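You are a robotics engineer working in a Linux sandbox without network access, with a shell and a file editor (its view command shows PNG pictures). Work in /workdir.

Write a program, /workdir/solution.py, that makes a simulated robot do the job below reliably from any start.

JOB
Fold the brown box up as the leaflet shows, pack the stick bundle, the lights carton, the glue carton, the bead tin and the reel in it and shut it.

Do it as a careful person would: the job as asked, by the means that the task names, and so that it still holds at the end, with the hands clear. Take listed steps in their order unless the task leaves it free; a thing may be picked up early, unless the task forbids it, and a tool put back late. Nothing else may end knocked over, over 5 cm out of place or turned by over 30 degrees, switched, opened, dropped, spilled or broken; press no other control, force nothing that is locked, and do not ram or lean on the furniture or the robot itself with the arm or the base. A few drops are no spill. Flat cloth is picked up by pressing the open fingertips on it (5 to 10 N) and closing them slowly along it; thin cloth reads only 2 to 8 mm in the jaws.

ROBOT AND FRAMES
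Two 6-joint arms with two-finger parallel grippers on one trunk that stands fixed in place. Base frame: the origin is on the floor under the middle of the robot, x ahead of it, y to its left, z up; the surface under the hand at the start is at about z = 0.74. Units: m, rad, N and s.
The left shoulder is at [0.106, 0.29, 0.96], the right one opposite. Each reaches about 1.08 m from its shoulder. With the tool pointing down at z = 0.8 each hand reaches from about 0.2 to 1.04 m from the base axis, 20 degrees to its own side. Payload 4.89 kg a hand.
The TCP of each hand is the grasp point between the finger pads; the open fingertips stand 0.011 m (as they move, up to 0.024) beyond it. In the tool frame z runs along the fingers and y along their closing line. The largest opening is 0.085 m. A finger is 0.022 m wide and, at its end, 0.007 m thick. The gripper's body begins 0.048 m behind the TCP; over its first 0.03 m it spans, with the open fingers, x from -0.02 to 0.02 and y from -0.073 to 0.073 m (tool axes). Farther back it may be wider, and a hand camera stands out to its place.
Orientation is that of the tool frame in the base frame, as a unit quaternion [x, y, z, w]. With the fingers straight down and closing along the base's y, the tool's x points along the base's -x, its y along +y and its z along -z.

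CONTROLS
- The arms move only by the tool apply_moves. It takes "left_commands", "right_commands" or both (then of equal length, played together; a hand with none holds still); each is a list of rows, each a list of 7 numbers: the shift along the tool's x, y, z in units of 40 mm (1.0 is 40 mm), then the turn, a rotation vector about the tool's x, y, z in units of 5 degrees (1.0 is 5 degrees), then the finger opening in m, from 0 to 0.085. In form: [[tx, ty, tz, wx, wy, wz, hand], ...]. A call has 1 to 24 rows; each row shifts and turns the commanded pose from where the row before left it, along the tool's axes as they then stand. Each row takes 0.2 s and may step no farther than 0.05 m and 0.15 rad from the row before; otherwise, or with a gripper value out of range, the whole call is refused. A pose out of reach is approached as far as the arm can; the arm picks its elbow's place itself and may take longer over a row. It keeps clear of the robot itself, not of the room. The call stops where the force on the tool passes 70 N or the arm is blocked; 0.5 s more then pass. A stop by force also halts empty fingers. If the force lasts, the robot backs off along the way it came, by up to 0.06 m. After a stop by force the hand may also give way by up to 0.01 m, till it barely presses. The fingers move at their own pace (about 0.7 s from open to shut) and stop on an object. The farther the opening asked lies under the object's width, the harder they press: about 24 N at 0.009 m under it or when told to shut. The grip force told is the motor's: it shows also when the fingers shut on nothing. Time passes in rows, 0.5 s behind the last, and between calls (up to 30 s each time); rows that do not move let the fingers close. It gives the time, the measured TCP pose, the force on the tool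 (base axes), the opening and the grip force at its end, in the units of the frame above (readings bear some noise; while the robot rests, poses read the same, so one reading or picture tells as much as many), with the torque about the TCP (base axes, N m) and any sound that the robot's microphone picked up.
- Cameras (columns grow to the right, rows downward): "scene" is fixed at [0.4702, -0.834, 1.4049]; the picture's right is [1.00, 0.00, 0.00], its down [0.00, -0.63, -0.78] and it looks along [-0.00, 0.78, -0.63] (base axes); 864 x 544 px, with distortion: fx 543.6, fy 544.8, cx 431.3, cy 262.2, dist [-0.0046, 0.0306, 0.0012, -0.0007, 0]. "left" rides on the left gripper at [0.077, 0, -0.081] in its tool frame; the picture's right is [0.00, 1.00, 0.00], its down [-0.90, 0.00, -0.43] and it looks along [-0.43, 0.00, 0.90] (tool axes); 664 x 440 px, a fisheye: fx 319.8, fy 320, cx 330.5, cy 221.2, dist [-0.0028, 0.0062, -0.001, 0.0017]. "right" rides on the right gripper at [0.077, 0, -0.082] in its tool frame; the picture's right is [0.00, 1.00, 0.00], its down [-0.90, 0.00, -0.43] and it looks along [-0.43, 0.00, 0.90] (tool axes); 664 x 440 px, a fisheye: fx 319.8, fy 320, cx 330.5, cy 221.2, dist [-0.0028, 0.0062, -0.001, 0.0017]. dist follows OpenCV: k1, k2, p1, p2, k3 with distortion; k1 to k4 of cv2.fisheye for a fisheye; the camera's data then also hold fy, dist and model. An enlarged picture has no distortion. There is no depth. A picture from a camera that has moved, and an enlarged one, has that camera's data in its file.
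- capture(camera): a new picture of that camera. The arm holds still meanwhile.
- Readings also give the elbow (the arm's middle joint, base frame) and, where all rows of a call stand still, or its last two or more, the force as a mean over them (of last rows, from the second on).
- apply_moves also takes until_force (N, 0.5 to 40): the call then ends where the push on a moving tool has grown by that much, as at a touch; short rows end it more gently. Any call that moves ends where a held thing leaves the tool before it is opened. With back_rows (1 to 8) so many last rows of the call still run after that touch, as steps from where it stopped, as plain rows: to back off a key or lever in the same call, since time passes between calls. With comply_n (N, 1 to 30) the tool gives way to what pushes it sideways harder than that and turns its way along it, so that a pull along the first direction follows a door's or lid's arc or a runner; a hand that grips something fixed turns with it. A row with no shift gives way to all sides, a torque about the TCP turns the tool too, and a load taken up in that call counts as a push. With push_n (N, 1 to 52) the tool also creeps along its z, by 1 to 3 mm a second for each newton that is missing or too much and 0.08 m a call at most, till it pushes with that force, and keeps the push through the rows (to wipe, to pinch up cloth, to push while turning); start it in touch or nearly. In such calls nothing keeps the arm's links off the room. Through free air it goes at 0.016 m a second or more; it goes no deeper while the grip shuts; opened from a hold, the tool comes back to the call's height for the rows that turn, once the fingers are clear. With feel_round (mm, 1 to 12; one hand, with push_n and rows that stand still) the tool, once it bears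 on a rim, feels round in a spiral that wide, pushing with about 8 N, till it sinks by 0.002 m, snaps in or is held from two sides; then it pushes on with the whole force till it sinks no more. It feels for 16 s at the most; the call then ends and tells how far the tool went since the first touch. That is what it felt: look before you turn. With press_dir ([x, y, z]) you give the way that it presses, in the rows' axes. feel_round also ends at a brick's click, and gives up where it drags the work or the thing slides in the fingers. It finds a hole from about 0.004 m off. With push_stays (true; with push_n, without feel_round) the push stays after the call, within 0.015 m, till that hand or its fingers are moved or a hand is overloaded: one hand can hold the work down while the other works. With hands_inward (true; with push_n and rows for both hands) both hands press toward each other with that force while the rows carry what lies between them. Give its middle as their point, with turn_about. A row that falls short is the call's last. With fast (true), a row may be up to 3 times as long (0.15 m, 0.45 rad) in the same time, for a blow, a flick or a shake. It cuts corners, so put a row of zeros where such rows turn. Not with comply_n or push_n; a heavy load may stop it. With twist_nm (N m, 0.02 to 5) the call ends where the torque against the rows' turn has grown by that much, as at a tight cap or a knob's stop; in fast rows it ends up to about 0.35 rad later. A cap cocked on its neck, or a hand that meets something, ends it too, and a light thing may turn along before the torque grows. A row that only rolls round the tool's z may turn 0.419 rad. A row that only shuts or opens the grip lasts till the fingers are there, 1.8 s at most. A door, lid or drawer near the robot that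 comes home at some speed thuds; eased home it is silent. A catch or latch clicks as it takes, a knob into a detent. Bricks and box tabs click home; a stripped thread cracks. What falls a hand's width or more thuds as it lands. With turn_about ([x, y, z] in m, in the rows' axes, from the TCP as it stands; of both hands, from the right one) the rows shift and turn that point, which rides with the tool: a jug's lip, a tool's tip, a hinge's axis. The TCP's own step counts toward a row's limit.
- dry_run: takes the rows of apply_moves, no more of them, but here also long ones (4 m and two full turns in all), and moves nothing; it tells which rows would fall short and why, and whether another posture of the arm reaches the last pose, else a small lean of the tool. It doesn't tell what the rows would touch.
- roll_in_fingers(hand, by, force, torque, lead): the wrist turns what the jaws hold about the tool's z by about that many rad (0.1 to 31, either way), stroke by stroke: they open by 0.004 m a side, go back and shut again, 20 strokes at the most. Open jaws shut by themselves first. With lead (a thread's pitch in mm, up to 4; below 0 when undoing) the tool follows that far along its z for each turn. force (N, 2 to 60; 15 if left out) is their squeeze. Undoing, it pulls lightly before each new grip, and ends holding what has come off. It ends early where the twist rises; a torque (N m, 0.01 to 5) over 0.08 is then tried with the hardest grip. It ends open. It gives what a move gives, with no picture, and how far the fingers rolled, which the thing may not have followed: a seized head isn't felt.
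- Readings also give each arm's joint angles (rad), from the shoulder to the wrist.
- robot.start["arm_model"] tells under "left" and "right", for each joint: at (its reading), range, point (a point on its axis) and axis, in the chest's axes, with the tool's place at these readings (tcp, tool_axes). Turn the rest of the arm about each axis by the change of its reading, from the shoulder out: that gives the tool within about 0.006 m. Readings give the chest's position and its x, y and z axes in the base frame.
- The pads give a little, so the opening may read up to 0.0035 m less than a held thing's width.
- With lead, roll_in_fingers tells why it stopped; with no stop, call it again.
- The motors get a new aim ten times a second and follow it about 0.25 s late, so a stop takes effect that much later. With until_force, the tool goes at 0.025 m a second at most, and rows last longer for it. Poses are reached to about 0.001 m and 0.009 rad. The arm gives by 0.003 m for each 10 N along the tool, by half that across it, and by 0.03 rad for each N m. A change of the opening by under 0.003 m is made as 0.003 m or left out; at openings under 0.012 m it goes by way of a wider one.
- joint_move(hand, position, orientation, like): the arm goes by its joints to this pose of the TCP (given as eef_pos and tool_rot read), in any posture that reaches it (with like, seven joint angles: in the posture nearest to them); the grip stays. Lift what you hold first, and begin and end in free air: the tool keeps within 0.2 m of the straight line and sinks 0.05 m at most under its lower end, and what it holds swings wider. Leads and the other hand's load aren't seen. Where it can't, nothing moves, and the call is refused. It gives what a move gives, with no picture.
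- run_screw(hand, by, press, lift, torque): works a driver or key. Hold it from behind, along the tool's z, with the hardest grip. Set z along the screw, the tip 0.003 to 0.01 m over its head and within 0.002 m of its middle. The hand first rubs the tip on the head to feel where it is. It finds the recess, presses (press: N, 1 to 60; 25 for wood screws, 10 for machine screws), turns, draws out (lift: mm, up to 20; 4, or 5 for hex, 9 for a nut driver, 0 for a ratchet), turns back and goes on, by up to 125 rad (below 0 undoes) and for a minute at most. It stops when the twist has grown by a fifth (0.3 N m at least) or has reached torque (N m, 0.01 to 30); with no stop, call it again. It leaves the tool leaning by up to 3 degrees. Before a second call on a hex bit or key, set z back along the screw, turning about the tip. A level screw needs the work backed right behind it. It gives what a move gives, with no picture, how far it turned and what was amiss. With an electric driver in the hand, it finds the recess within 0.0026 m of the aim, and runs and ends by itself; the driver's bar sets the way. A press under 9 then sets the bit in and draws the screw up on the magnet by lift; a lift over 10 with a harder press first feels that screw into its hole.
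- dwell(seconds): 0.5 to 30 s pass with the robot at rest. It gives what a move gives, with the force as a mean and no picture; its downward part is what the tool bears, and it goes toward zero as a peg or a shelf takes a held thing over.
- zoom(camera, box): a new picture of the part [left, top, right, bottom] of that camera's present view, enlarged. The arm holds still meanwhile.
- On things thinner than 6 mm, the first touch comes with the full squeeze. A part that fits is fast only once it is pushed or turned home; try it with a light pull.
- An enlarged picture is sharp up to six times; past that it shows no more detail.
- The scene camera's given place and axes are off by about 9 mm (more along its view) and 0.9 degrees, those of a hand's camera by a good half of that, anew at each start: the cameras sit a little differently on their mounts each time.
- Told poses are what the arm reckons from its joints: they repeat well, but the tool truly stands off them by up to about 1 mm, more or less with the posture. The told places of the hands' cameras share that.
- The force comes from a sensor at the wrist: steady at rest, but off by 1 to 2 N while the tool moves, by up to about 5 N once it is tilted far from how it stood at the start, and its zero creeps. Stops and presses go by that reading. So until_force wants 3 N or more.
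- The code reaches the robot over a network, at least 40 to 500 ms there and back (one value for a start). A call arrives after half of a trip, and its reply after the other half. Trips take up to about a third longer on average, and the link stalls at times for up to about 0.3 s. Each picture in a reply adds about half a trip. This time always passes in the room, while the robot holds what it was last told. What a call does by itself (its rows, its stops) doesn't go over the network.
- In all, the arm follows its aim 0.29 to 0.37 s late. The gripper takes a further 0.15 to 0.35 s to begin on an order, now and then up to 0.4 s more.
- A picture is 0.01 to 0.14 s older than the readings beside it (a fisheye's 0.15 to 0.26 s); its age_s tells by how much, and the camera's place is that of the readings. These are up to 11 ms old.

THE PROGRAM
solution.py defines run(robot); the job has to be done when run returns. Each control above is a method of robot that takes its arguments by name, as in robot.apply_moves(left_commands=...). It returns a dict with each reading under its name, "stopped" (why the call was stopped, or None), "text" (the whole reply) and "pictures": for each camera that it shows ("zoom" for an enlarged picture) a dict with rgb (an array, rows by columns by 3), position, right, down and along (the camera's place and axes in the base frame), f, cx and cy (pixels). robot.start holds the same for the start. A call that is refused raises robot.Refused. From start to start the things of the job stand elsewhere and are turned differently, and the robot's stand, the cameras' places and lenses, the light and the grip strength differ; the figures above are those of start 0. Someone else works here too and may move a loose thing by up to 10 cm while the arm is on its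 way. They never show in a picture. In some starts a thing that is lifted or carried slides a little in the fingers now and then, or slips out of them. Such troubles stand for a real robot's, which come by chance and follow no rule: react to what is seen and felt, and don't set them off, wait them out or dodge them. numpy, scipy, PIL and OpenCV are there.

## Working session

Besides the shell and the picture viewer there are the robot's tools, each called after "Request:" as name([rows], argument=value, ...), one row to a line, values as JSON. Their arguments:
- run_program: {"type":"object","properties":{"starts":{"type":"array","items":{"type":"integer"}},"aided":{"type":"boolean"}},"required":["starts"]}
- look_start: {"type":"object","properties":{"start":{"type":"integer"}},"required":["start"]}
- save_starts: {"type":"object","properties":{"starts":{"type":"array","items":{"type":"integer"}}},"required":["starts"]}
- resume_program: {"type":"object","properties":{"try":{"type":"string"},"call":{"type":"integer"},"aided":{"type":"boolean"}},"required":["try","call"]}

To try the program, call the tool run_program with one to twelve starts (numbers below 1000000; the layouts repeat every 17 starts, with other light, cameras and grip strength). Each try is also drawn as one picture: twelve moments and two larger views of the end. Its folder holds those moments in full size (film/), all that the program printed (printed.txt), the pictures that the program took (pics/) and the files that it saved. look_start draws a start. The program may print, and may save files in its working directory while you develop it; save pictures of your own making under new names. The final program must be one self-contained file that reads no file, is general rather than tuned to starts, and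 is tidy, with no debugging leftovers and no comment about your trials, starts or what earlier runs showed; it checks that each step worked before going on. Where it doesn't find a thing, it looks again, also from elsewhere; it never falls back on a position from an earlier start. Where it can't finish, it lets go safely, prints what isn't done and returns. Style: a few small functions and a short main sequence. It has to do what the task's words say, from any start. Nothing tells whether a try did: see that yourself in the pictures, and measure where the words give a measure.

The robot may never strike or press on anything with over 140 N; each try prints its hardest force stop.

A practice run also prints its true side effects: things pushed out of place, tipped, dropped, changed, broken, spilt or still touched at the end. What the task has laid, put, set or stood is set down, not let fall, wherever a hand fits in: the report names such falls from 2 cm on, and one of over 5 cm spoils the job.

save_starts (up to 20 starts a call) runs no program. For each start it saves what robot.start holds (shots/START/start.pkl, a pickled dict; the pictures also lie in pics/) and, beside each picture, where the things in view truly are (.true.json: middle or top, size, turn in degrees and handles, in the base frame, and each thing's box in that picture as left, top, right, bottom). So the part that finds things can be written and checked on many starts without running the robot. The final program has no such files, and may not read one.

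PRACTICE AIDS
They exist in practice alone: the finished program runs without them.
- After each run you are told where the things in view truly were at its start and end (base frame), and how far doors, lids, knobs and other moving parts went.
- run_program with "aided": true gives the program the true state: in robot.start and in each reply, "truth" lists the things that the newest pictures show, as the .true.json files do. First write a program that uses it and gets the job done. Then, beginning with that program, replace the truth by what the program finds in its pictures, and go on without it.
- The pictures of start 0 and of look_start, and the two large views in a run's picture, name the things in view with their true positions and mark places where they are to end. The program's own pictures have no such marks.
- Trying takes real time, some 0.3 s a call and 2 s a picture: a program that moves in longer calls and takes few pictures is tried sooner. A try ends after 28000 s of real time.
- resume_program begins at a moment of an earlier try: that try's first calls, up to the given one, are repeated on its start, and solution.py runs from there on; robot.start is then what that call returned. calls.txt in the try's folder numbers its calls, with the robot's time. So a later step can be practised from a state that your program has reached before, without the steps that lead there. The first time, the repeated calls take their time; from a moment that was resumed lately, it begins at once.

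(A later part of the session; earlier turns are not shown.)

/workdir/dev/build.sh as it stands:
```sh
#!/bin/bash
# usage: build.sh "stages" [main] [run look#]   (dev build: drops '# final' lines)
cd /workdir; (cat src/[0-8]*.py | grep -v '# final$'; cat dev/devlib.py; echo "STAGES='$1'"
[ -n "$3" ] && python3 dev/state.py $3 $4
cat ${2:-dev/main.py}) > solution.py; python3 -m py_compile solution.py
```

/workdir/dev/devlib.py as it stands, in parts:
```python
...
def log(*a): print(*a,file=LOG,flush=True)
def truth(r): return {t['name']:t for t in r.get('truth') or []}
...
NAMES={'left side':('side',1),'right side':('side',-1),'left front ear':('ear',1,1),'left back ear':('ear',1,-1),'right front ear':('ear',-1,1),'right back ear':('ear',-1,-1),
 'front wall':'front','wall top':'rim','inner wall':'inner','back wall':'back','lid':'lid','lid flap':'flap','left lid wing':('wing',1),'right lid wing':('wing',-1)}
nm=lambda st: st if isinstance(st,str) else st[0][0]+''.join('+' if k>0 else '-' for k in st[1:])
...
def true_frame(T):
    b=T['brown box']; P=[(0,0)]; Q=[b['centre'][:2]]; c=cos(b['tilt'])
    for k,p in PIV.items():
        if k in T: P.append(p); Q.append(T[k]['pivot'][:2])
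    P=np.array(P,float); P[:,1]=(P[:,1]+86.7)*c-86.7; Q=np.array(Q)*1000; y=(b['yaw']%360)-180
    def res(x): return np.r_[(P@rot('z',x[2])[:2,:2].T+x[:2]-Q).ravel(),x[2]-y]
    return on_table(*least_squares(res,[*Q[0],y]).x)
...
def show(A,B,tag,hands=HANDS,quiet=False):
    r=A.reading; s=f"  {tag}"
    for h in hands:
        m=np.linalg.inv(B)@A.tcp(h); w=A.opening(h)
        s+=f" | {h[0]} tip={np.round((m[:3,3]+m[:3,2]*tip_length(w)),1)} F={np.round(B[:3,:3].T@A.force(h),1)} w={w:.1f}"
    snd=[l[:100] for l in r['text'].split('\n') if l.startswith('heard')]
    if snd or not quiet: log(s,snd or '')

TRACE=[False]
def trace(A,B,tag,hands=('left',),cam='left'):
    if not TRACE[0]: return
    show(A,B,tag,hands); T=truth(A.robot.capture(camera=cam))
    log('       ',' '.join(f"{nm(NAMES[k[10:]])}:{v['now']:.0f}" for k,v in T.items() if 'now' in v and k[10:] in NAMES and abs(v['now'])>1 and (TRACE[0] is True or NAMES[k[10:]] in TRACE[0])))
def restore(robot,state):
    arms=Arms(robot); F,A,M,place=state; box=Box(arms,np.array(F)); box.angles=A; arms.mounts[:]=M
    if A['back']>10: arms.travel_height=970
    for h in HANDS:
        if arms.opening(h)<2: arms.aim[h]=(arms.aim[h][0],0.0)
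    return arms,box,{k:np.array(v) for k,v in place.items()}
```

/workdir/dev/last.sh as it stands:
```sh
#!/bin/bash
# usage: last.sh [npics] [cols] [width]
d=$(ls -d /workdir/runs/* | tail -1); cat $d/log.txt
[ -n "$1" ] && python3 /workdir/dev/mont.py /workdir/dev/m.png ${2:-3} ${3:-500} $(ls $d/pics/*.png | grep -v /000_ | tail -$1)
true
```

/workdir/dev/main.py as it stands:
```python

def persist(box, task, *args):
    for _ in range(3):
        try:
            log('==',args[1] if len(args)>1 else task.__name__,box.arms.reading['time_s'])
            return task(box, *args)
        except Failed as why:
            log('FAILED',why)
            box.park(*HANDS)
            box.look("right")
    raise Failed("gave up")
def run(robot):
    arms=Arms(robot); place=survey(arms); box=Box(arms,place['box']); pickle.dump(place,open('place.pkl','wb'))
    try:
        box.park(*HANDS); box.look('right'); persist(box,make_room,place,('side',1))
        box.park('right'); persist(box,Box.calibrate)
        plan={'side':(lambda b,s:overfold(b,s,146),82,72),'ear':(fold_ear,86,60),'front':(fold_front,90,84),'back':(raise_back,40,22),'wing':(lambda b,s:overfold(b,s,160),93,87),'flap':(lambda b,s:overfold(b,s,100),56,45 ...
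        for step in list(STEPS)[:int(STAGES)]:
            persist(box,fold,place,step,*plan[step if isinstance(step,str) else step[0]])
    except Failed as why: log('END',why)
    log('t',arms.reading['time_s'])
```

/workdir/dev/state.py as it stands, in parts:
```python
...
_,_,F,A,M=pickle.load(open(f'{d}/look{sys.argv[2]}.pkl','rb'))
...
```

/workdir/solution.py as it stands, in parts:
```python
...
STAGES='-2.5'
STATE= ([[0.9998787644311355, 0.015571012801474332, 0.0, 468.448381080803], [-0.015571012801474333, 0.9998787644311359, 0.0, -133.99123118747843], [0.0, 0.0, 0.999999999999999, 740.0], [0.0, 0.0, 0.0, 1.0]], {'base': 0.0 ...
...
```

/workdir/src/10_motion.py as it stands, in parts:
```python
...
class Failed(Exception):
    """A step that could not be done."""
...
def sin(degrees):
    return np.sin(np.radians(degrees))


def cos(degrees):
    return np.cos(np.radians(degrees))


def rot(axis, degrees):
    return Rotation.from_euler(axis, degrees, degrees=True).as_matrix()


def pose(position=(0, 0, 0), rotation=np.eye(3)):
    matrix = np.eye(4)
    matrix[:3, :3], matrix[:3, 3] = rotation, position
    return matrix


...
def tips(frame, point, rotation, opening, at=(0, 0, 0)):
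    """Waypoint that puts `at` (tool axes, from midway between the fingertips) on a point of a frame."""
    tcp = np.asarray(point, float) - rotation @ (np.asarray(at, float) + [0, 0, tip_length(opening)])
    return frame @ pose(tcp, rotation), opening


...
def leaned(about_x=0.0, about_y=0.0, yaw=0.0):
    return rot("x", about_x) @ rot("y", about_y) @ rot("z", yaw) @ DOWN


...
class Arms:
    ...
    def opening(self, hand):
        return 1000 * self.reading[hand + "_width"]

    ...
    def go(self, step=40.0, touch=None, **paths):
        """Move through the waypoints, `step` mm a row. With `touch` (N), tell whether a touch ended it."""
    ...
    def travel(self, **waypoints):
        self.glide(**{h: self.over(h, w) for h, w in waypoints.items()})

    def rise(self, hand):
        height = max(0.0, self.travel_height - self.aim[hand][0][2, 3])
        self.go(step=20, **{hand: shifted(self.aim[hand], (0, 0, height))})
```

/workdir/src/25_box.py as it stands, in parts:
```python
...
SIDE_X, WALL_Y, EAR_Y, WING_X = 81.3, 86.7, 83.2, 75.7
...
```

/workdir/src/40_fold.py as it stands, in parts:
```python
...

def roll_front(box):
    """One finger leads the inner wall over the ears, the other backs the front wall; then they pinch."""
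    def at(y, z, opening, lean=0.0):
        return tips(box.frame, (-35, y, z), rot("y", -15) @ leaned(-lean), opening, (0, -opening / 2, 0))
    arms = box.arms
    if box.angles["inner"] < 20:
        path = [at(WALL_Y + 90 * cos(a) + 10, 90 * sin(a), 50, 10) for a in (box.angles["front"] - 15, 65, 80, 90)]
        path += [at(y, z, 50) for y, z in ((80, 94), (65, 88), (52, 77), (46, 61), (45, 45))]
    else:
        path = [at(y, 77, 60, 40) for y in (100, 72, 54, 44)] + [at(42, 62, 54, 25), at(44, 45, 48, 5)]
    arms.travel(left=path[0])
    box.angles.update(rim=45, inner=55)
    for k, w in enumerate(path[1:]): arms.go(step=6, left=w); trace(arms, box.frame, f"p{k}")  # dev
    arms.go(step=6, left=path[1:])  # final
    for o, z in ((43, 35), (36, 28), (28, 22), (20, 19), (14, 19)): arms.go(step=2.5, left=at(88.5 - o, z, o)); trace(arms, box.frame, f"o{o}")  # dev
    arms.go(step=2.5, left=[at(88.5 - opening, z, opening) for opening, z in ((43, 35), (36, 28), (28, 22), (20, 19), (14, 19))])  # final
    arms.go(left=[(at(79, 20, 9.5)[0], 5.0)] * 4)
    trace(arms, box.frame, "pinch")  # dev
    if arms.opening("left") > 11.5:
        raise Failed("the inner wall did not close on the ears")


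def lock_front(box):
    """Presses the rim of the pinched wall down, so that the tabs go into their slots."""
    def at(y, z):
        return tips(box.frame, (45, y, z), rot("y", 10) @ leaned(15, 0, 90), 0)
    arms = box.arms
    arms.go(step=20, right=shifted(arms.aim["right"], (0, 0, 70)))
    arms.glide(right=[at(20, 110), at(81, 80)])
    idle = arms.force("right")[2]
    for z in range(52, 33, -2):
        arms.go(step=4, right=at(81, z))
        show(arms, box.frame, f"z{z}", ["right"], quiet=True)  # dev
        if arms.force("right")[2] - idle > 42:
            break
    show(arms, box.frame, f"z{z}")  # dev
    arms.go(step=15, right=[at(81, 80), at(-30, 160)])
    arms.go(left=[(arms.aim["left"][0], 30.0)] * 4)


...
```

```bash
cd /workdir && cat runs/035_start10/log.txt; echo ------; cat runs/019_start10/log.txt; echo -----; cat runs/018_start10/log.txt | head -60; ls runs/035_start10/pics runs/019_start10/pics
```

```text
  p0 | l tip=[-33.4 159.5  76.8] F=[ 1.   0.9 -1.9] w=49.7 
        inner:2 rim:2 s-:81 s+:79 e-+:87 front:70
  p1 | l tip=[-32.7 137.2  84.2] F=[ 0.5  1.1 -1.7] w=49.7 
        inner:2 rim:3 s-:81 e-+:88 s+:79 front:82
  p2 | l tip=[-32.8 121.3  85.3] F=[ 1.1  1.4 -0.1] w=49.7 
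        inner:3 rim:4 e-+:90 s-:81 front:90 s+:79
  p3 | l tip=[-34.7 105.8  93.3] F=[ 0.7  2.5 -1.6] w=49.7 
        inner:9 rim:11 e-+:106 s-:80 s+:79 front:93
  p4 | l tip=[-34.2  90.4  87.9] F=[1.  2.5 0.4] w=50.4 
        inner:13 rim:20 e-+:111 front:93 s-:80 s+:79
  p5 | l tip=[-34.2  77.2  77.5] F=[2.4 2.5 1.9] w=51.1 
        inner:13 rim:38 e-+:111 front:93 s-:80 s+:79
  p6 | l tip=[-33.9  70.   64.2] F=[ 2.2 -1.3  5. ] w=52.6 
        inner:14 rim:57 e-+:108 front:93 s-:81 s+:80
  p7 | l tip=[-33.9  68.8  48. ] F=[ 2.6 -2.5  5.9] w=52.9 
        e-+:107 rim:82 inner:16 front:91 s-:90 s+:90
  o43 | l tip=[-33.6  67.3  41.9] F=[ 0.3  3.  14.2] w=49.3 
        e-+:103 inner:22 rim:85 front:91 s-:92 s+:92
  o36 | l tip=[-34.4  72.2  29.5] F=[0.1 5.4 6.3] w=37.1 
        e-+:93 rim:96 inner:38 front:91 s-:91 s+:91
  o28 | l tip=[-33.8  75.3  24.1] F=[0.6 4.1 6.5] w=29.5 
        e-+:92 rim:98 inner:47 front:91 s-:91 s+:91
  o20 | l tip=[-33.8  78.5  21.7] F=[-0.   3.2  9.4] w=23.0 
        e-+:92 rim:98 inner:59 front:90 s-:91 s+:91
  o14 | l tip=[-33.8  80.2  21.6] F=[ 0.4 -4.4  5.8] w=21.2 
        e-+:90 rim:96 inner:64 front:89 s-:91 s+:91
  pinch | l tip=[-33.8  80.7  21.6] F=[ 1.2 -8.   3.3] w=20.2 
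        e-+:90 rim:90 inner:72 front:89 s-:90 s+:90
the inner wall did not close on the ears
  end | l tip=[-34.   83.6 126.4] F=[ 0.6 -0.4 -1.5] w=29.9 
        s-:85 s+:84 inner:39 rim:56 e-+:87
------
LOOK view ([0.467, -0.131, 0.741], -180.0, 0) {'right side': 78.8, 'right front ear': 87.0, 'right back ear': 87.3, 'left side': 79.7, 'left front ear': 86.3, 'left back ear': 87.0}
===== front t 259.3
edge t=271.4 | l tip=[-118.3  -20.3    0.2] err=[-5.6  0.4  1. ] F=[-19.1  -0.4   4.6] w=30.2 
under t=272.9 | l tip=[-118.5  -22.     3.9] err=[-6.5  0.2  0.9] F=[-22.1   0.9   3.6] w=29.9 
LOOK under ([0.467, -0.134, 0.741], -180.0, 0) {'left back ear': 86.9, 'right back ear': 87.3, 'left side': 79.7, 'right side': 78.8, 'front wall': 1.3, 'right front ear': 87.0}
lifted t=274.7 | l tip=[-111.5  -22.6   13.1] err=[-0.7  0.5  0.6] F=[-3.9  0.4 -1.6] w=30.2 
LOOK lifted ([0.468, -0.135, 0.741], -179.0, 0) {'inner wall': 7.3, 'left back ear': 86.9, 'right back ear': 87.3, 'wall top': 7.6, 'left side': 79.7, 'right side': 78.8, 'front wall': 6.2, 'right front ear': 87.0}
70 t=278.6 | l tip=[-21.4 131.2  85.3] err=[ 0.   0.1 -0.4] F=[-0.6  1.5 -2.2] w=29.9 | r tip=[  1.6 -23.4   7.5] err=[ 1.6 -3.1 11.1] F=[-3.  -6.8 33.3] w=43.6 
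LOOK 70 ([0.468, -0.135, 0.741], -179.0, 0) {'inner wall': 7.1, 'wall top': 8.1, 'left back ear': 86.9, 'right back ear': 87.3, 'left side': 79.7, 'right side': 78.8, 'front wall': 60.9, 'right front ear': 87.0}
top t=281.2 | l tip=[-21.4  79.5  89.2] err=[-0.  -0.2  0.2] F=[ 1.2  2.6 -0.9] w=29.9 | r tip=[  1.6 -23.3   7.5] err=[ 1.6 -3.  11.1] F=[-2.9 -6.6 33.5] w=43.6 
LOOK held ([0.468, -0.135, 0.741], -179.0, 0) {'inner wall': 8.0, 'wall top': 9.9, 'left back ear': 86.9, 'right back ear': 87.3, 'front wall': 92.4, 'right front ear': 101.7, 'left side': 79.6, 'right side': 78.7}
LOOK released ([0.468, -0.134, 0.741], -179.0, 0) {'inner wall': 1.4, 'wall top': 1.4, 'left back ear': 86.9, 'right back ear': 87.3, 'left side': 79.5, 'right side': 78.6, 'front wall': 51.4, 'right front ear': 87.1}
rolled t=304.1 | l tip=[-34.8  65.4  37. ] err=[ 0.2 -1.5  1.6] F=[ 1.5 -0.3  3.2] w=46.8 | r tip=[  1.7 -22.6   7.2] err=[ 1.7 -2.4 10.8] F=[-2.4 -4.5 33.5] w=43.6 
LOOK rolled ([0.468, -0.134, 0.741], -179.0, 0) {'right front ear': 92.4, 'wall top': 59.9, 'inner wall': 65.8, 'front wall': 89.3, 'right back ear': 87.3, 'left back ear': 86.9, 'right side': 85.8, 'left side': 85.8}
STOP stopped in row 11 (left hand): the held thing left the tool; the commanded pose is now the measured one
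closed t=309.5 | l tip=[-34.8  81.4  19.2] err=[0.1 0.4 0.2] F=[ 2.5 -3.7  0.1] w=15.5 | r tip=[  1.7 -22.3   7.5] err=[ 1.6 -2.1 11. ] F=[-3.1 -5.6 38.4] w=43.9 
LOOK closed ([0.468, -0.133, 0.741], -179.0, 0) {'right front ear': 89.6, 'wall top': 60.5, 'inner wall': 113.7, 'front wall': 89.9, 'right back ear': 87.3, 'left back ear': 86.9, 'right side': 88.0, 'left side': 88.0}
pinch t=311.1 | l tip=[-35.2  81.8  19. ] err=[-0.2 -1.3 -0.1] F=[ 2.1 -6.3 -1.2] w=9.4 | r tip=[  1.7 -21.7   7.5] err=[ 1.6 -1.6 11. ] F=[-3.  -3.8 38.4] w=43.9 
LOOK pinch ([0.468, -0.133, 0.741], -180.0, 0) {'right front ear': 90.0, 'wall top': 60.8, 'inner wall': 118.7, 'front wall': 90.5, 'right back ear': 87.3, 'left back ear': 86.9, 'right side': 88.0, 'left side': 88.0}
STOP stopped in row 4 (right hand): the held thing left the tool; the commanded pose is now the measured one
z54 t=316.7 | l tip=[-35.3  83.6  19. ] err=[-0.3  0.4  0. ] F=[ 1.  -0.7 -1.4] w=9.4 | r tip=[44.6 81.5 56.4] err=[-0.4  0.5  2.4] F=[-1.5  0.8  7.7] w=0.0 
LOOK  ([0.468, -0.131, 0.741], -180.0, 0) {'right front ear': 90.0, 'wall top': 60.9, 'inner wall': 118.6, 'front wall': 90.5, 'left front ear': 90.0, 'right side': 88.0, 'left side': 88.0, 'left back ear': 86.9, 'right back ear': 87.3}
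z52 t=317.7 | l tip=[-35.3  83.6  19. ] err=[-0.3  0.4  0. ] F=[ 1.4 -0.5 -1.2] w=9.4 | r tip=[44.6 81.6 56.3] err=[-0.4  0.5  4.3] F=[-2.2  0.1 11. ] w=0.0 
LOOK  ([0.468, -0.131, 0.741], -180.0, 0) {'right front ear': 90.0, 'wall top': 60.9, 'inner wall': 118.6, 'front wall': 90.5, 'left front ear': 90.0, 'right side': 88.0, 'left side': 88.0, 'left back ear': 86.9, 'right back ear': 87.3}
z50 t=318.8 | l tip=[-35.3  83.6  19. ] err=[-0.3  0.4  0. ] F=[ 1.7 -0.4 -1.6] w=9.4 | r tip=[44.7 81.7 56.1] err=[-0.3  0.6  6.1] F=[-3.6 -0.2 16.1] w=0.0 
LOOK  ([0.468, -0.131, 0.742], -180.0, 0) {'right front ear': 90.0, 'wall top': 61.1, 'inner wall': 118.4, 'front wall': 90.5, 'left front ear': 90.0, 'right side': 88.0, 'left side': 88.0, 'left back ear': 86.9, 'right back ear': 87.3}
z48 t=319.8 | l tip=[-35.2  83.7  19. ] err=[-0.2  0.5  0. ] F=[ 2.3  0.2 -1.1] w=9.4 | r tip=[44.8 81.8 56. ] err=[-0.2  0.7  8. ] F=[-4.8 -0.5 21. ] w=0.0 
LOOK  ([0.468, -0.131, 0.742], -180.0, 0) {'right front ear': 89.9, 'wall top': 62.0, 'inner wall': 117.6, 'front wall': 90.4, 'left front ear': 89.9, 'right side': 88.0, 'left side': 88.0, 'left back ear': 86.9, 'right back ear': 87.3}
z46 t=320.8 | l tip=[-35.1  83.6  19.1] err=[-0.2  0.4  0. ] F=[ 2.4 -0.4 -1.3] w=9.4 | r tip=[45.  81.5 55.3] err=[0.  0.3 9.3] F=[-4.1 -0.1 24.5] w=0.0 
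LOOK  ([0.468, -0.131, 0.742], -180.0, 0) {'right front ear': 89.8, 'wall top': 68.4, 'inner wall': 111.5, 'front wall': 90.3, 'left front ear': 89.8, 'right side': 88.3, 'left side': 88.3, 'left back ear': 86.9, 'right back ear': 87.3}
z44 t=321.9 | l tip=[-35.1  83.7  19. ] err=[-0.2  0.5 -0.1] F=[ 2.9  0.6 -1.5] w=9.7 | r tip=[45.  81.3 54.4] err=[ 0.1  0.1 10.4] F=[-6.1 -1.7 26.5] w=0.0 ['heard: click, click']
LOOK  ([0.468, -0.131, 0.742], -180.0, 0) {'right front ear': 89.6, 'wall top': 79.9, 'inner wall': 100.5, 'front wall': 90.0, 'left front ear': 89.6, 'right side': 88.8, 'left side': 88.8, 'left back ear': 86.9, 'right back ear': 87.3}
z42 t=322.9 | l tip=[-35.   83.7  19. ] err=[-0.1  0.5 -0.1] F=[ 3.5  0.2 -1.5] w=9.7 | r tip=[45.1 81.3 54.3] err=[ 0.2  0.1 12.3] F=[-7.4 -2.1 31.4] w=0.0 
LOOK  ([0.468, -0.131, 0.742], -180.0, 0) {'right front ear': 89.6, 'wall top': 80.1, 'inner wall': 100.3, 'front wall': 90.0, 'left front ear': 89.6, 'right side': 88.8, 'left side': 88.8, 'left back ear': 86.9, 'right back ear': 87.3}
z40 t=323.9 | l tip=[-35.   83.8  19. ] err=[-0.1  0.6 -0.1] F=[ 3.9  0.4 -1.4] w=9.7 | r tip=[45.2 81.3 54.1] err=[ 0.3  0.1 14.1] F=[-8.5 -2.6 35.9] w=0.0 
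LOOK  ([0.468, -0.131, 0.742], -180.0, 0) {'right front ear': 89.6, 'wall top': 81.6, 'inner wall': 98.8, 'front wall': 90.0, 'left front ear': 89.6, 'right side': 88.9, 'left side': 88.9, 'left back ear': 86.9, 'right back ear': 87.3}
z38 t=324.9 | l tip=[-34.9  83.7  19. ] err=[-0.   0.5 -0.1] F=[ 4.1  0.8 -1.3] w=9.7 | r tip=[45.1 81.2 53.3] err=[ 0.1 -0.1 15.3] F=[-7.4 -3.3 37.8] w=0.0 
LOOK  ([0.468, -0.131, 0.742], -180.0, 1) {'right front ear': 89.8, 'wall top': 89.2, 'inner wall': 91.4, 'front wall': 90.2, 'left front ear': 89.8, 'right side': 89.2, 'left side': 89.2, 'left back ear': 86.9, 'right back ear': 87.3}
z36 t=326.0 | l tip=[-34.9  83.8  19. ] err=[-0.   0.6 -0.1] F=[ 3.9  0.1 -1.4] w=9.7 | r tip=[45.1 81.3 53. ] err=[ 0.1  0.  17. ] F=[-6.8 -2.9 42.7] w=0.0 
LOOK  ([0.468, -0.131, 0.742], -180.0, 1) {'right front ear': 89.8, 'wall top': 91.2, 'front wall': 90.2, 'inner wall': 89.4, 'left front ear': 89.8, 'right side': 89.3, 'left side': 89.3, 'left back ear': 86.9, 'right back ear': 87.3}
LOOK pressed ([0.468, -0.131, 0.742], -180.0, 0) {'right front ear': 89.6, 'wall top': 91.9, 'front wall': 89.5, 'inner wall': 88.6, 'right side': 89.4, 'left front ear': 89.6, 'left side': 89.4, 'left back ear': 86.9, 'right back ear': 87.3}
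LOOK open ([0.468, -0.131, 0.741], -180.0, 0) {'right front ear': 89.6, 'wall top': 90.5, 'inner wall': 88.7, 'front wall': 89.4, 'right side': 89.4, 'left front ear': 89.6, 'left side': 89.4, 'left back ear': 86.9, 'right back ear': 87.2}
LOOK view ([0.468, -0.131, 0.741], -180.0, 0) {'wall top': 90.5, 'right side': 89.4, 'inner wall': 88.7, 'right back ear': 87.2, 'front wall': 89.4, 'right front ear': 89.6, 'left side': 89.4, 'left back ear': 86.9}
LOOK  ([0.468, -0.131, 0.741], -180.0, 0) {'wall top': 90.5, 'right back ear': 87.2, 'left back ear': 86.9}
-----
leaned t=327.0 | l tip=[-29.8  84.9  20.1] err=[0.2 1.3 0.1] F=[ 1.5  0.8 -1. ] w=11.9 
LOOK  ([0.44, -0.13, 0.741], -179.0, 0) {'wall top': 54.9, 'inner wall': 119.9, 'front wall': 90.4, 'right front ear': 89.9, 'right side': 87.7, 'left back ear': 86.7, 'left side': 87.7, 'right back ear': 87.1}
z60 t=330.3 | l tip=[-29.9  84.9  20.1] err=[0.1 1.3 0.1] F=[ 0.8  0.9 -0.9] w=11.9 | r tip=[48.7 80.9 60.4] err=[ 0.8 -0.1  0.4] F=[0.1 0.6 0.7] w=0.0 
LOOK  ([0.439, -0.13, 0.741], -179.0, 0) {'wall top': 55.0, 'inner wall': 119.8, 'front wall': 90.4, 'right front ear': 89.9, 'left side': 87.7, 'right side': 87.7, 'left back ear': 86.7, 'right back ear': 87.1}
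z58 t=331.3 | l tip=[-29.9  84.8  20.1] err=[0.1 1.2 0.1] F=[ 0.9  0.6 -0.9] w=11.9 | r tip=[48.7 80.7 58.4] err=[ 0.8 -0.3  0.5] F=[0.  0.4 0.6] w=0.0 
LOOK  ([0.439, -0.13, 0.741], -179.0, 0) {'wall top': 55.0, 'inner wall': 119.8, 'front wall': 90.4, 'right front ear': 89.9, 'left side': 87.7, 'right side': 87.7, 'left back ear': 86.7, 'right back ear': 87.1}
z56 t=332.3 | l tip=[-29.9  84.8  20.1] err=[0.1 1.2 0.1] F=[ 0.6  0.8 -0.8] w=11.9 | r tip=[48.8 80.8 56.5] err=[ 0.9 -0.2  0.6] F=[-0.1  0.3  0.3] w=0.0 
LOOK  ([0.439, -0.13, 0.741], -179.0, 0) {'wall top': 55.0, 'inner wall': 119.8, 'front wall': 90.4, 'right front ear': 89.9, 'left side': 87.7, 'right side': 87.7, 'left back ear': 86.7, 'right back ear': 87.1}
z54 t=333.4 | l tip=[-29.9  84.8  20.1] err=[0.1 1.2 0.1] F=[ 0.8  0.7 -1.1] w=11.9 | r tip=[49.1 81.  55.7] err=[ 1.2 -0.1  1.7] F=[0.4 0.3 2.9] w=0.0 
LOOK  ([0.439, -0.13, 0.741], -179.0, 0) {'wall top': 55.0, 'inner wall': 119.7, 'front wall': 90.3, 'right front ear': 89.8, 'left side': 87.8, 'right side': 87.8, 'left back ear': 86.7, 'right back ear': 87.1}
z52 t=334.4 | l tip=[-29.9  84.9  20.1] err=[0.1 1.3 0.1] F=[ 1.2  1.3 -1.2] w=11.9 | r tip=[49.4 81.  55.4] err=[1.4 0.  3.4] F=[ 0.1 -1.5  6.6] w=0.0 
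LOOK  ([0.439, -0.13, 0.742], -179.0, 0) {'wall top': 55.2, 'inner wall': 119.6, 'front wall': 90.3, 'right front ear': 89.8, 'left side': 87.8, 'right side': 87.8, 'left back ear': 86.7, 'right back ear': 87.1}
z50 t=335.4 | l tip=[-29.9  84.9  20.1] err=[0.1 1.3 0.1] F=[ 1.1  1.  -1. ] w=11.9 | r tip=[49.3 81.1 55.2] err=[1.3 0.  5.2] F=[ 0.4 -0.  11.6] w=0.0 
LOOK  ([0.439, -0.13, 0.742], -179.0, 0) {'wall top': 55.5, 'inner wall': 119.4, 'front wall': 90.3, 'right front ear': 89.8, 'left side': 87.8, 'right side': 87.8, 'left back ear': 86.7, 'right back ear': 87.1}
z48 t=336.4 | l tip=[-29.9  84.9  20.1] err=[0.1 1.3 0.1] F=[ 1.4  1.7 -1.8] w=11.5 | r tip=[49.6 81.3 55.1] err=[1.6 0.1 7.1] F=[-0.7 -0.6 16. ] w=0.0 
LOOK  ([0.439, -0.13, 0.742], -179.0, 0) {'wall top': 57.1, 'inner wall': 118.2, 'front wall': 90.3, 'right front ear': 89.8, 'left side': 87.8, 'right side': 87.8, 'left back ear': 86.7, 'right back ear': 87.1}
z46 t=337.5 | l tip=[-29.9  84.9  20.2] err=[0.1 1.3 0.2] F=[ 1.8  1.2 -1.3] w=11.5 | r tip=[49.7 81.3 54.7] err=[1.7 0.1 8.7] F=[-1.8 -1.1 20.7] w=0.0 
LOOK  ([0.439, -0.131, 0.742], -179.0, 0) {'wall top': 60.5, 'inner wall': 115.3, 'front wall': 90.1, 'right front ear': 89.7, 'left side': 87.9, 'right side': 87.9, 'left back ear': 86.7, 'right back ear': 87.1}
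z44 t=338.5 | l tip=[-29.9  84.9  20.2] err=[0.1 1.3 0.2] F=[ 2.   1.2 -1. ] w=11.5 | r tip=[49.4 80.8 54.2] err=[ 1.4 -0.4 10.2] F=[-2.3 -1.5 23. ] w=0.0 
LOOK  ([0.44, -0.131, 0.742], -179.0, 0) {'wall top': 65.2, 'inner wall': 111.2, 'front wall': 90.0, 'right front ear': 89.6, 'left side': 88.1, 'right side': 88.1, 'left back ear': 86.7, 'right back ear': 87.1}
z42 t=339.5 | l tip=[-29.9  84.8  20.4] err=[0.1 1.2 0.4] F=[ 2.4  1.1 -0.9] w=11.5 | r tip=[49.7 80.6 53.8] err=[ 1.7 -0.6 11.8] F=[-3.4 -2.2 28.6] w=0.0 
LOOK  ([0.44, -0.131, 0.742], -179.0, 1) {'wall top': 68.4, 'inner wall': 108.6, 'front wall': 89.9, 'right front ear': 89.6, 'left side': 88.2, 'right side': 88.3, 'left back ear': 86.7, 'right back ear': 87.1}
z40 t=340.6 | l tip=[-30.   84.8  20.3] err=[0.  1.2 0.3] F=[ 2.2  0.7 -1.2] w=11.5 | r tip=[49.9 80.6 53.7] err=[ 1.8 -0.6 13.7] F=[-2.9 -3.  31.4] w=0.0 
LOOK  ([0.44, -0.131, 0.742], -179.0, 1) {'wall top': 69.5, 'inner wall': 107.7, 'front wall': 89.9, 'right front ear': 89.6, 'left side': 88.3, 'right side': 88.3, 'left back ear': 86.7, 'right back ear': 87.1}
z38 t=341.6 | l tip=[-30.1  84.8  20.5] err=[-0.1  1.2  0.5] F=[ 2.3  0.9 -0.7] w=11.5 | r tip=[50.5 81.1 53.7] err=[ 2.5 -0.2 15.7] F=[-3.2 -3.6 36.1] w=0.0 
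LOOK  ([0.44, -0.131, 0.743], -178.0, 1) {'wall top': 69.7, 'inner wall': 107.5, 'front wall': 89.9, 'right front ear': 89.6, 'left side': 88.3, 'right side': 88.3, 'left back ear': 86.7, 'right back ear': 87.1}
z36 t=342.6 | l tip=[-30.1  84.9  20.6] err=[-0.1  1.3  0.6] F=[ 2.4  1.2 -0.2] w=11.5 | r tip=[50.8 81.4 53.6] err=[ 2.8  0.1 17.6] F=[-4.2 -3.7 40.6] w=0.0 
LOOK  ([0.441, -0.131, 0.743], -178.0, 1) {'wall top': 69.8, 'inner wall': 107.4, 'front wall': 89.8, 'right front ear': 89.6, 'left side': 88.3, 'right side': 88.3, 'left back ear': 86.7, 'right back ear': 87.1}
LOOK  ([0.441, -0.131, 0.743], -178.0, 1) {'wall top': 69.8, 'inner wall': 107.4, 'front wall': 89.8, 'right front ear': 89.6, 'left side': 88.3, 'right side': 88.3, 'left back ear': 86.7, 'right back ear': 87.1}
LOOK  ([0.44, -0.131, 0.742], -179.0, 0) {'wall top': 65.9, 'inner wall': 110.3, 'front wall': 89.8, 'right front ear': 89.6, 'right side': 88.1, 'left side': 88.1, 'left back ear': 86.7, 'right back ear': 87.1}
LOOK  ([0.44, -0.113, 0.829], -179.0, 17) {'wall top': 48.8, 'inner wall': 92.9, 'front wall': 86.8, 'right front ear': 89.3, 'left side': 87.5, 'left back ear': 86.5, 'right side': 87.5, 'back wall': 1.8, 'right back ear': 86.9}
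LOOK  ([0.44, -0.113, 0.829], -179.0, 17) {'wall top': 48.8, 'inner wall': 92.7, 'front wall': 86.7, 'right front ear': 89.3, 'left side': 87.5, 'left back ear': 86.5, 'right side': 87.5, 'back wall': 1.8, 'right back ear': 86.9}
runs/019_start10/pics:
122_right.json
122_right.png
130_left.json
130_left.png
132_left.json
132_left.png
134_left.json
134_left.png
136_left.json
136_left.png
137_scene.json
137_scene.png
140_left.json
140_left.png
146_left.json
146_left.png
149_left.json
149_left.png
151_left.json
151_left.png
157_left.json
157_left.png
159_left.json
159_left.png
161_left.json
161_left.png
163_left.json
163_left.png
165_left.json
165_left.png
167_left.json
167_left.png
169_left.json
169_left.png
171_left.json
171_left.png
173_left.json
173_left.png
175_left.json
175_left.png
177_left.json
177_left.png
179_left.json
179_left.png
180_scene.json
180_scene.png
185_right.json
185_right.png
187_scene.json
187_scene.png

runs/035_start10/pics:
234_left.json
234_left.png
237_left.json
237_left.png
239_left.json
239_left.png
241_left.json
241_left.png
243_left.json
243_left.png
245_left.json
245_left.png
247_left.json
247_left.png
249_left.json
249_left.png
251_left.json
251_left.png
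254_left.json
254_left.png
256_left.json
256_left.png
258_left.json
258_left.png
260_left.json
260_left.png
262_left.json
262_left.png
264_left.json
264_left.png
267_left.json
267_left.png
```

```bash
cd /workdir && cat runs/034_start10/log.txt; cat dev/state.py; cat dev/mont.py
```

```text
{'table': (array([ 693., -116.]), np.float64(0.0), 0.8), 'leaflet': (array([ 682., -163.]), np.float64(-14.5), 0.75), 'tray': (array([502., 286.]), np.float64(-45.0), 0.61), 'box': (array([ 461., -133.]), np.float64(-0.0), 0.74)}
  look#5r n=266 465,-125,-0.8 err 1.8,4.7,-0.2 
== ('side', 1) 20.6
  look#9l n=882 464,-131,-1.2 err 0.0,-1.0,-0.7 
mount [ 6.8  7.3  5.  -0.  -0.2  1. ]
  look#13r n=898 464,-130,-0.7 err 0.1,-0.2,-0.1 
mount [-7.7 -3.9 -1.9 -0.4  0.4  0. ]
== ('side', 1) 78.2
  held | l tip=[-45.   35.1   8.5] F=[-6.4  2.9 34.4] w=0.0 
  look#14r n=238 464,-131,-0.7 err -0.0,-0.3,-0.0 
  down | r tip=[-70.5   0.6   0.1] F=[-0.7 -0.3  1.1] w=29.9 
  edge | r tip=[-63.6   0.4   0.1] F=[-7.1  0.1  0.9] w=29.9 
  edge | r tip=[-63.3   0.7   0.4] F=[-12.8  -1.3   0. ] w=29.5 
  lifted | r tip=[-61.   -2.1  16.3] F=[-7.4 -0.2 -1.8] w=29.5 
  top | r tip=[18.  -0.1 29.2] F=[-7.   0.8  6.6] w=29.9 
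  look#15r n=232 464,-131,-0.8 err -0.0,-0.4,-0.2 s+:84/83
== ('side', -1) 140.9
  held | l tip=[45.2 35.   8.5] F=[-8.1  3.  31.8] w=0.0 
  look#16r n=232 464,-130,-0.8 err -0.4,-0.3,-0.1 
  down | r tip=[-69.1   0.8  -0.1] F=[-1.   0.6  2.5] w=29.9 
  edge | r tip=[-63.    0.6   0.1] F=[-9.   0.3  4.3] w=29.9 
  edge | r tip=[-62.6   0.6   0.1] F=[-12.2   0.6   4.8] w=29.9 
  lifted | r tip=[-60.4  -3.2  14.3] F=[-6.5 -0.6 -3.1] w=29.5 
  top | r tip=[20.1 -0.2 27.4] F=[-7.7 -0.3  7.6] w=29.9 
  look#17r n=206 466,-131,-0.6 err -0.0,-0.4,-0.1 s-:84/84
== ('ear', -1, 1) 200.9
  held | r tip=[  0.2 -25.2   6.1] F=[-6.2  1.  30.9] w=0.0 
  look#18l n=181 465,-132,-1.1 err -0.8,-1.5,-0.8 
  ear | l tip=[-46.3  52.7   8.5] F=[ 0.4  1.1 -1.2] w=0.0 
  look#19l n=197 465,-132,-1.0 err -1.2,-1.8,-0.7 e-+:85/87
== ('ear', -1, -1) 258.3
  held | l tip=[ 0.1 24.9  6.1] F=[-6.2  3.3 24.7] w=0.0 
  look#20r n=201 467,-132,-0.4 err 0.3,-1.0,-0.1 
  ear | r tip=[-46.9 -52.1   9.7] F=[ 0.5 -0.3 -0.1] w=0.0 
  look#21r n=207 467,-132,-0.4 err -0.2,-0.5,-0.1 e--:84/87
== ('ear', 1, -1) 315.7
  held | l tip=[ 1.2 25.1  6.4] F=[-4.8  3.5 24.9] w=0.0 
  look#22r n=205 467,-131,-0.4 err -0.3,-0.9,-0.1 e--:84/87
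  ear | r tip=[ 47.2 -53.1  10.4] F=[-0.1 -0.1  0.2] w=0.0 
  look#23r n=217 468,-132,-0.4 err 0.2,-0.5,-0.2 e+-:85/86 e--:84/87
== ('ear', 1, 1) 373.1
  held | r tip=[  0.1 -24.8   6.1] F=[-6.9  1.  34.4] w=0.0 
  look#24l n=186 467,-133,-1.1 err -0.9,-2.0,-0.9 
  ear | l tip=[48.  52.9  9.4] F=[-0.6  0.1 -1.3] w=0.0 
  look#25l n=187 467,-133,-0.9 err -1.2,-1.8,-0.8 e++:88/87
== front 430.6
  held | r tip=[  0.6 -19.9   7.6] F=[-7.8  1.9 38.5] w=0.0 
  look#26l n=192 468,-133,-0.9 err -1.0,-1.4,-0.9 
  down | l tip=[-125.1    1.1    0. ] F=[0.3 1.4 4.2] w=29.5 
  edge | l tip=[-120.2    1.6    0.2] F=[-13.6   0.9   5.1] w=29.9 
  lifted | l tip=[-112.6   -0.9   11.6] F=[-1.4 -0.5 -1.8] w=29.5 
  look#27l n=188 468,-134,-0.9 err -1.3,-2.4,-0.7 front:53/52
  pinch | l tip=[-34.2  81.6  25.1] F=[-1.4 -1.5 12.4] w=17.6 
  z36 | l tip=[-33.6  82.2  24.9] F=[ 0.9  1.4 12.4] w=16.6 | r tip=[45.5 81.7 53.1] F=[-9.8 -4.1 42.9] w=0.0 
  look#28l n=233 478,-143,-3.9 err -1.2,-1.6,-0.7 inner:90/55 rim:90/45
FAILED front stands at only 53 degrees
  look#29r n=213 479,-142,-3.2 err 0.1,-0.2,-0.1 inner:90/55 rim:90/45 front:48/53
== front 537.3
  held | r tip=[ -0.1 -20.3   7.6] F=[-6.4  1.  38.7] w=0.0 
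  look#30l n=183 478,-144,-3.9 err -0.9,-2.2,-0.7 inner:90/55
  pinch | l tip=[-33.7  77.9  26.9] F=[  3.2 -13.6  12.6] w=41.0 
  z38 | l tip=[-33.9  81.5  23.1] F=[ 4.5 -5.5  3.8] w=42.1 | r tip=[44.3 80.5 55.7] F=[-8.4 -3.6 45.2] w=0.0 
STOP stopped in row 3 (left hand): the held thing left the tool; the commanded pose is now the measured one
  look#31l n=240 478,-139,-4.1 err -0.5,-2.2,-0.7 inner:90/55 rim:90/46
FAILED front stands at only 51 degrees
  look#32r n=211 479,-137,-3.5 err -0.3,-0.0,-0.1 inner:90/55 rim:90/46 front:47/52
== front 618.0
  held | r tip=[ -0.2 -19.7   7.4] F=[-6.3  1.3 36.1] w=0.0 
  look#33l n=182 478,-139,-4.2 err -0.9,-2.3,-0.8 inner:90/55
  pinch | l tip=[-33.3  77.4  27.6] F=[  3.6 -11.1  12. ] w=39.2 
  z38 | l tip=[-33.4  80.6  24. ] F=[ 4.9 -3.7  6.3] w=39.6 | r tip=[45.3 81.  56.7] F=[-8.3 -3.3 44.5] w=0.0 
STOP stopped in row 4 (left hand): the held thing left the tool; the commanded pose is now the measured one
  look#34l n=243 477,-137,-4.1 err -0.9,-1.7,-0.8 inner:90/55 rim:90/46
FAILED front stands at only 50 degrees
  look#35r n=208 478,-135,-3.4 err -0.1,-0.1,-0.2 inner:90/55 rim:90/46 front:45/51
END gave up
t 698.3
import sys,pickle,glob,os,numpy as np
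d=glob.glob(f'/workdir/runs/{sys.argv[1]}*')[0]
_,_,F,A,M=pickle.load(open(f'{d}/look{sys.argv[2]}.pkl','rb'))
if isinstance(M,dict): M=np.array([M['left'],M['right']])
P=pickle.load(open(d+'/place.pkl','rb')) if os.path.exists(d+'/place.pkl') else {}
print('STATE=',(F.tolist(),{k:float(v) for k,v in A.items()},M.tolist(),{k:v.tolist() for k,v in P.items()}))
import sys, numpy as np
from PIL import Image, ImageDraw
def mont(files, out, cols=3, w=600):
    ims=[Image.open(f).convert('RGB') for f in files]
    ims=[i.resize((w,int(i.height*w/i.width)),Image.LANCZOS) for i in ims]
    h=max(i.height for i in ims)
    rows=(len(ims)+cols-1)//cols
    M=Image.new('RGB',(cols*w,rows*h))
    d=ImageDraw.Draw(M)
    for k,i in enumerate(ims):
        M.paste(i,((k%cols)*w,(k//cols)*h)); d.text(((k%cols)*w+3,(k//cols)*h+3),files[k][-28:],fill=(255,0,0))
    M.save(out)
if __name__=='__main__':
    mont(sys.argv[4:],sys.argv[1],int(sys.argv[2]),int(sys.argv[3]))
```

```bash
cd /workdir && cat > dev/x4.py <<'EOF'
def roll_test(box):
    def at(y, z, opening, lean=0.0):
        return tips(box.frame, (-35, y, z), rot("y", -15) @ leaned(-lean), opening, (0, -opening / 2, 0))
    arms = box.arms
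    path = [at(WALL_Y + 98 * cos(a) + 12, 2 + 98 * sin(a), 44, 5) for a in (box.angles["front"] - 15, 65, 80)]
    path += [at(y, z, o) for y, z, o in ((94, 104, 44), (75, 102, 44), (60, 91, 44), (51, 75, 44), (49, 58, 44), (51, 49, 40), (54, 41, 35), (64, 31, 25), (74, 26, 14.5))]
    arms.travel(left=path[0])
    arms.go(step=6, left=path[1:4])
    for k, w in enumerate(path[4:]): arms.go(step=5 if k < 5 else 2.5, left=w); trace(arms, box.frame, f"p{k}")
    arms.go(left=[(at(79, 26, 9.5)[0], 5.0)] * 4)
    trace(arms, box.frame, "pinch")
    if arms.opening("left") > 11.5:
        raise Failed("the inner wall did not close on the ears")
def run(robot):
    arms,box,place=restore(robot,STATE); TRACE[0]=('front','rim','inner',('ear',-1,1),('side',-1))
    T=truth(robot.capture(camera='left')); box.frame=true_frame(T)@pose((0,float(STAGES),0))
    try: roll_test(box); lock_front(box)
    except Failed as why: log(why)
    arms.go(left=[(arms.aim["left"][0], 30.0)] * 4); arms.rise('left'); trace(arms,box.frame,'end')
EOF
python3 - <<'EOF'
s=open('/workdir/dev/devlib.py').read()
old=s[s.index("    show(A,B,tag,hands); T=truth(A.robot.capture(camera=cam))"):s.index("def restore")]
new='''    T=truth(A.robot.capture(camera=cam)); D={NAMES[k[10:]]:v['now'] for k,v in T.items() if 'now' in v and k[10:] in NAMES}
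    show(A,B,' '.join(f"{nm(k)}:{D[k]:.0f}" for k in (D if TRACE[0] is True else TRACE[0]) if k in D)+' | '+tag,hands)
'''
open('/workdir/dev/devlib.py','w').write(s.replace(old,new))
EOF
dev/build.sh -2.5 dev/x4.py 034 27
```

```text
(no output)
```

Request:
resume_program(try="034_start10", call=192, aided=true)

```text
start 10: the program ran to its end; ended at 527 s after 39 calls; force stops 0; side effects: none; picture: runs/036_start10/film.png
truly, at the start (base frame, m): brown box middle [0.464, -0.13, 0.741], turned 179.0 degrees; stick bundle middle [0.568, 0.344, 0.754], turned -45.0 degrees; brown box inside top [0.464, -0.132, 0.743], turned 179.0 degrees; lights carton middle [0.517, 0.293, 0.754], turned -45.0 degrees; glue carton middle [0.471, 0.246, 0.753], turned -45.0 degrees; bead tin middle [0.394, 0.228, 0.753], turned -45.0 degrees; reel middle [0.454, 0.169, 0.754], turned -45.0 degrees; brown box left side middle [0.571, -0.131, 0.741], turned to -0.0 degrees (shut 90.0, open 0.0); brown box left back ear middle [0.57, -0.243, 0.741], turned to 0.0 degrees (shut 90.0, open 0.0); brown box left front ear middle [0.572, -0.019, 0.741], turned to -0.0 degrees (shut 90.0, open 0.0); brown box back wall middle [0.463, -0.242, 0.741], turned to -0.0 degrees (shut 90.0, open 0.0); brown box leaflet middle [0.779, -0.181, 0.873], turned -104.0 degrees; brown box front wall middle [0.465, -0.018, 0.741], turned to -0.0 degrees (shut 90.0, open 0.0); brown box wall top middle [0.465, 0.011, 0.741], turned to -0.0 degrees (shut 90.0, open 0.0); brown box right side middle [0.356, -0.129, 0.741], turned to -0.0 degrees (shut 90.0, open 0.0); brown box inner wall middle [0.465, 0.04, 0.741], turned to -0.0 degrees (shut 90.0, open 0.0)
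truly, at the end (base frame, m): brown box middle [0.47, -0.133, 0.741], turned -180.0 degrees; stick bundle middle [0.568, 0.344, 0.754], turned -45.0 degrees; brown box inside top [0.47, -0.135, 0.743], turned -180.0 degrees; lights carton middle [0.517, 0.293, 0.754], turned -45.0 degrees; glue carton middle [0.471, 0.246, 0.753], turned -45.0 degrees; bead tin middle [0.394, 0.228, 0.753], turned -45.0 degrees; reel middle [0.454, 0.169, 0.754], turned -45.0 degrees; brown box wall top middle [0.47, -0.05, 0.792], turned to 92.8 degrees (shut 90.0, open 0.0); brown box right front ear middle [0.418, -0.05, 0.767], turned to 89.6 degrees (shut 90.0, open 0.0); brown box front wall middle [0.47, -0.046, 0.767], turned to 89.5 degrees (shut 90.0, open 0.0); brown box inner wall middle [0.47, -0.054, 0.767], turned to 86.4 degrees (shut 90.0, open 0.0); brown box right side middle [0.389, -0.133, 0.767], turned to 89.7 degrees (shut 90.0, open 0.0); brown box left front ear middle [0.522, -0.05, 0.767], turned to 89.6 degrees (shut 90.0, open 0.0); brown box left back ear middle [0.523, -0.219, 0.767], turned to 85.5 degrees (shut 90.0, open 0.0); brown box left side middle [0.552, -0.133, 0.767], turned to 89.7 degrees (shut 90.0, open 0.0); brown box right back ear middle [0.417, -0.218, 0.767], turned to 87.0 degrees (shut 90.0, open 0.0)
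truly, parts that move: brown box left side turns from 90 (shut) to 0 (open) degrees: -0 at the start, -0 to 89.7 on the way, 89.7 at the end; brown box left back ear turns from 90 (shut) to 0 (open) degrees: 0 at the start, 0 to 85.5 on the way, 85.5 at the end; brown box left front ear turns from 90 (shut) to 0 (open) degrees: -0 at the start, -0 to 89.8 on the way, 89.6 at the end; brown box back wall turns from 90 (shut) to 0 (open) degrees: -0 at the start, -0 to 0.3 on the way, 0.2 at the end; brown box front wall turns from 90 (shut) to 0 (open) degrees: -0 at the start, -0 to 92.8 on the way, 89.5 at the end; brown box wall top turns from 90 (shut) to 0 (open) degrees: -0 at the start, -0 to 94.2 on the way, 92.8 at the end; brown box right side turns from 90 (shut) to 0 (open) degrees: -0 at the start, -0 to 89.7 on the way, 89.7 at the end; brown box inner wall turns from 90 (shut) to 0 (open) degrees: -0 at the start, -0 to 116.4 on the way, 86.4 at the end
```

```bash
cd /workdir && dev/last.sh
```

```text
  front:93 rim:11 inner:10 e-+:105 s-:80 | p0 | l tip=[-34.6  97.8 102.4] F=[ 0.9  2.5 -1.1] w=43.6 
  front:93 rim:27 inner:14 e-+:106 s-:80 | p1 | l tip=[-33.8  82.1  92.1] F=[1.2 1.3 1.7] w=43.6 
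  front:93 rim:49 inner:14 e-+:106 s-:80 | p2 | l tip=[-34.2  72.5  76.2] F=[ 0.2 -0.3  2.4] w=43.9 
  front:92 rim:60 inner:28 e-+:106 s-:84 | p3 | l tip=[-34.3  70.   60.9] F=[ 0.9 -1.8  4.5] w=44.3 
  front:91 rim:53 inner:47 e-+:104 s-:86 | p4 | l tip=[-34.2  69.5  52.7] F=[ 0.5 -2.3  8.3] w=41.0 
STOP stopped in row 3 (left hand): the held thing left the tool; the commanded pose is now the measured one
  front:91 rim:52 inner:69 e-+:92 s-:86 | p5 | l tip=[-34.7  71.8  42.2] F=[-1.2  2.5  2.4] w=35.6 
  front:91 rim:58 inner:87 e-+:93 s-:86 | p6 | l tip=[-34.   76.5  33.4] F=[0.4 2.  5.8] w=25.9 
  front:90 rim:59 inner:104 e-+:91 s-:87 | p7 | l tip=[-34.2  81.1  29.2] F=[0.7 2.  8.3] w=17.3 
  front:90 rim:64 inner:116 e-+:90 s-:88 | pinch | l tip=[-33.8  84.8  27.1] F=[1.4 2.6 5. ] w=9.4 
  z42 | r tip=[45.7 80.9 54. ] F=[-5.3 -3.3 30.9] w=0.0 ['heard: click, click']
  z34 | l tip=[-33.8  84.3  25.5] F=[ 4.7  0.5 -0.5] w=9.7 | r tip=[45.8 81.1 52.2] F=[-7.8 -3.1 46.7] w=0.0 
  front:90 rim:93 inner:86 e-+:90 s-:90 | end | l tip=[-34.8  83.6 127.5] F=[ 0.8 -0.5 -1.2] w=29.9 
```

```bash
cd /workdir && python3 - <<'EOF'
s=open('src/40_fold.py').read()
a=s.index("def roll_front(box):"); b=s.index("def lock_front(box):")
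new='''def roll_front(box):
    """One finger leads the inner wall over the ears, the other backs the front wall; then they pinch.

    The path spirals inward, so that the crease of the inner wall takes more of the bend than that of the rim."""
    def at(y, z, opening, lean=0.0):
        return tips(box.frame, (-35, y, z), rot("y", -15) @ leaned(-lean), opening, (0, -opening / 2, 0))
    arms = box.arms
    if box.angles["inner"] < 20:
        path = [at(WALL_Y + 98 * cos(a) + 12, 2 + 98 * sin(a), 44, 5) for a in (box.angles["front"] - 15, 65, 80)]
        path += [at(y, z, 44) for y, z in ((94, 104), (75, 102), (60, 91), (51, 75), (49, 58))]
    else:
        path = [at(y, 77, 60, 40) for y in (100, 72, 54, 46)] + [at(46, 66, 54, 25), at(49, 56, 46, 5)]
    arms.travel(left=path[0])
    box.angles.update(rim=45, inner=55)
    for k, w in enumerate(path[1:]): arms.go(step=5, left=w); trace(arms, box.frame, f"p{k}")  # dev
    arms.go(step=5, left=path[1:])  # final
    for y, z, o in ((51, 49, 40), (54, 41, 35), (64, 31, 25), (74, 26, 14.5)): arms.go(step=2.5, left=at(y, z, o)); trace(arms, box.frame, f"o{o}")  # dev
    arms.go(step=2.5, left=[at(*point) for point in ((51, 49, 40), (54, 41, 35), (64, 31, 25), (74, 26, 14.5))])  # final
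    arms.go(left=[(at(79, 26, 9.5)[0], 5.0)] * 4)
    trace(arms, box.frame, "pinch")  # dev
    if arms.opening("left") > 11.5:
        raise Failed("the inner wall did not close on the ears")


'''
open('src/40_fold.py','w').write(s[:a]+new+s[b:])
EOF
cat > dev/x4.py <<'EOF'
def run(robot):
    arms,box,place=restore(robot,STATE); TRACE[0]=('front','rim','inner',('ear',-1,1),('side',-1))
    T=truth(robot.capture(camera='left')); box.frame=true_frame(T)@pose((0,float(STAGES),0))
    try: roll_front(box); lock_front(box)
    except Failed as why: log(why)
    arms.go(left=[(arms.aim["left"][0], 30.0)] * 4); arms.rise('left'); trace(arms,box.frame,'end')
EOF
dev/build.sh 2.5 dev/x4.py 034 27; grep -n "left_commands\|capture" runs/034_start10/calls.txt | sed -n '1,3p'; sed -n '205,240p' runs/034_start10/calls.txt | cut -c1-110
```

```text
3:3 4.3 s capture
5:5 5.5 s capture
8:8 9.4 s capture
205 503.1 s apply_moves
206 504.1 s apply_moves
207 505.0 s apply_moves
208 505.9 s apply_moves
209 506.8 s apply_moves
210 510.1 s apply_moves
211 513.1 s apply_moves
212 514.0 s apply_moves
213 517.9 s apply_moves
214 520.2 s apply_moves
215 521.3 s dwell
216 521.4 s capture
217 523.8 s apply_moves
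218 526.5 s apply_moves
219 527.4 s apply_moves
220 529.4 s apply_moves
221 530.3 s apply_moves
222 531.2 s apply_moves
223 533.1 s apply_moves
224 536.2 s apply_moves
225 537.3 s dwell
226 537.4 s capture
227 538.9 s apply_moves
228 540.8 s apply_moves
229 544.9 s apply_moves
230 548.0 s apply_moves
231 549.5 s apply_moves
232 553.1 s apply_moves
233 554.2 s dwell
234 554.3 s capture
235 557.3 s apply_moves
236 560.0 s apply_moves
237 566.3 s apply_moves
238 569.2 s apply_moves
239 570.7 s apply_moves
240 572.2 s apply_moves
```

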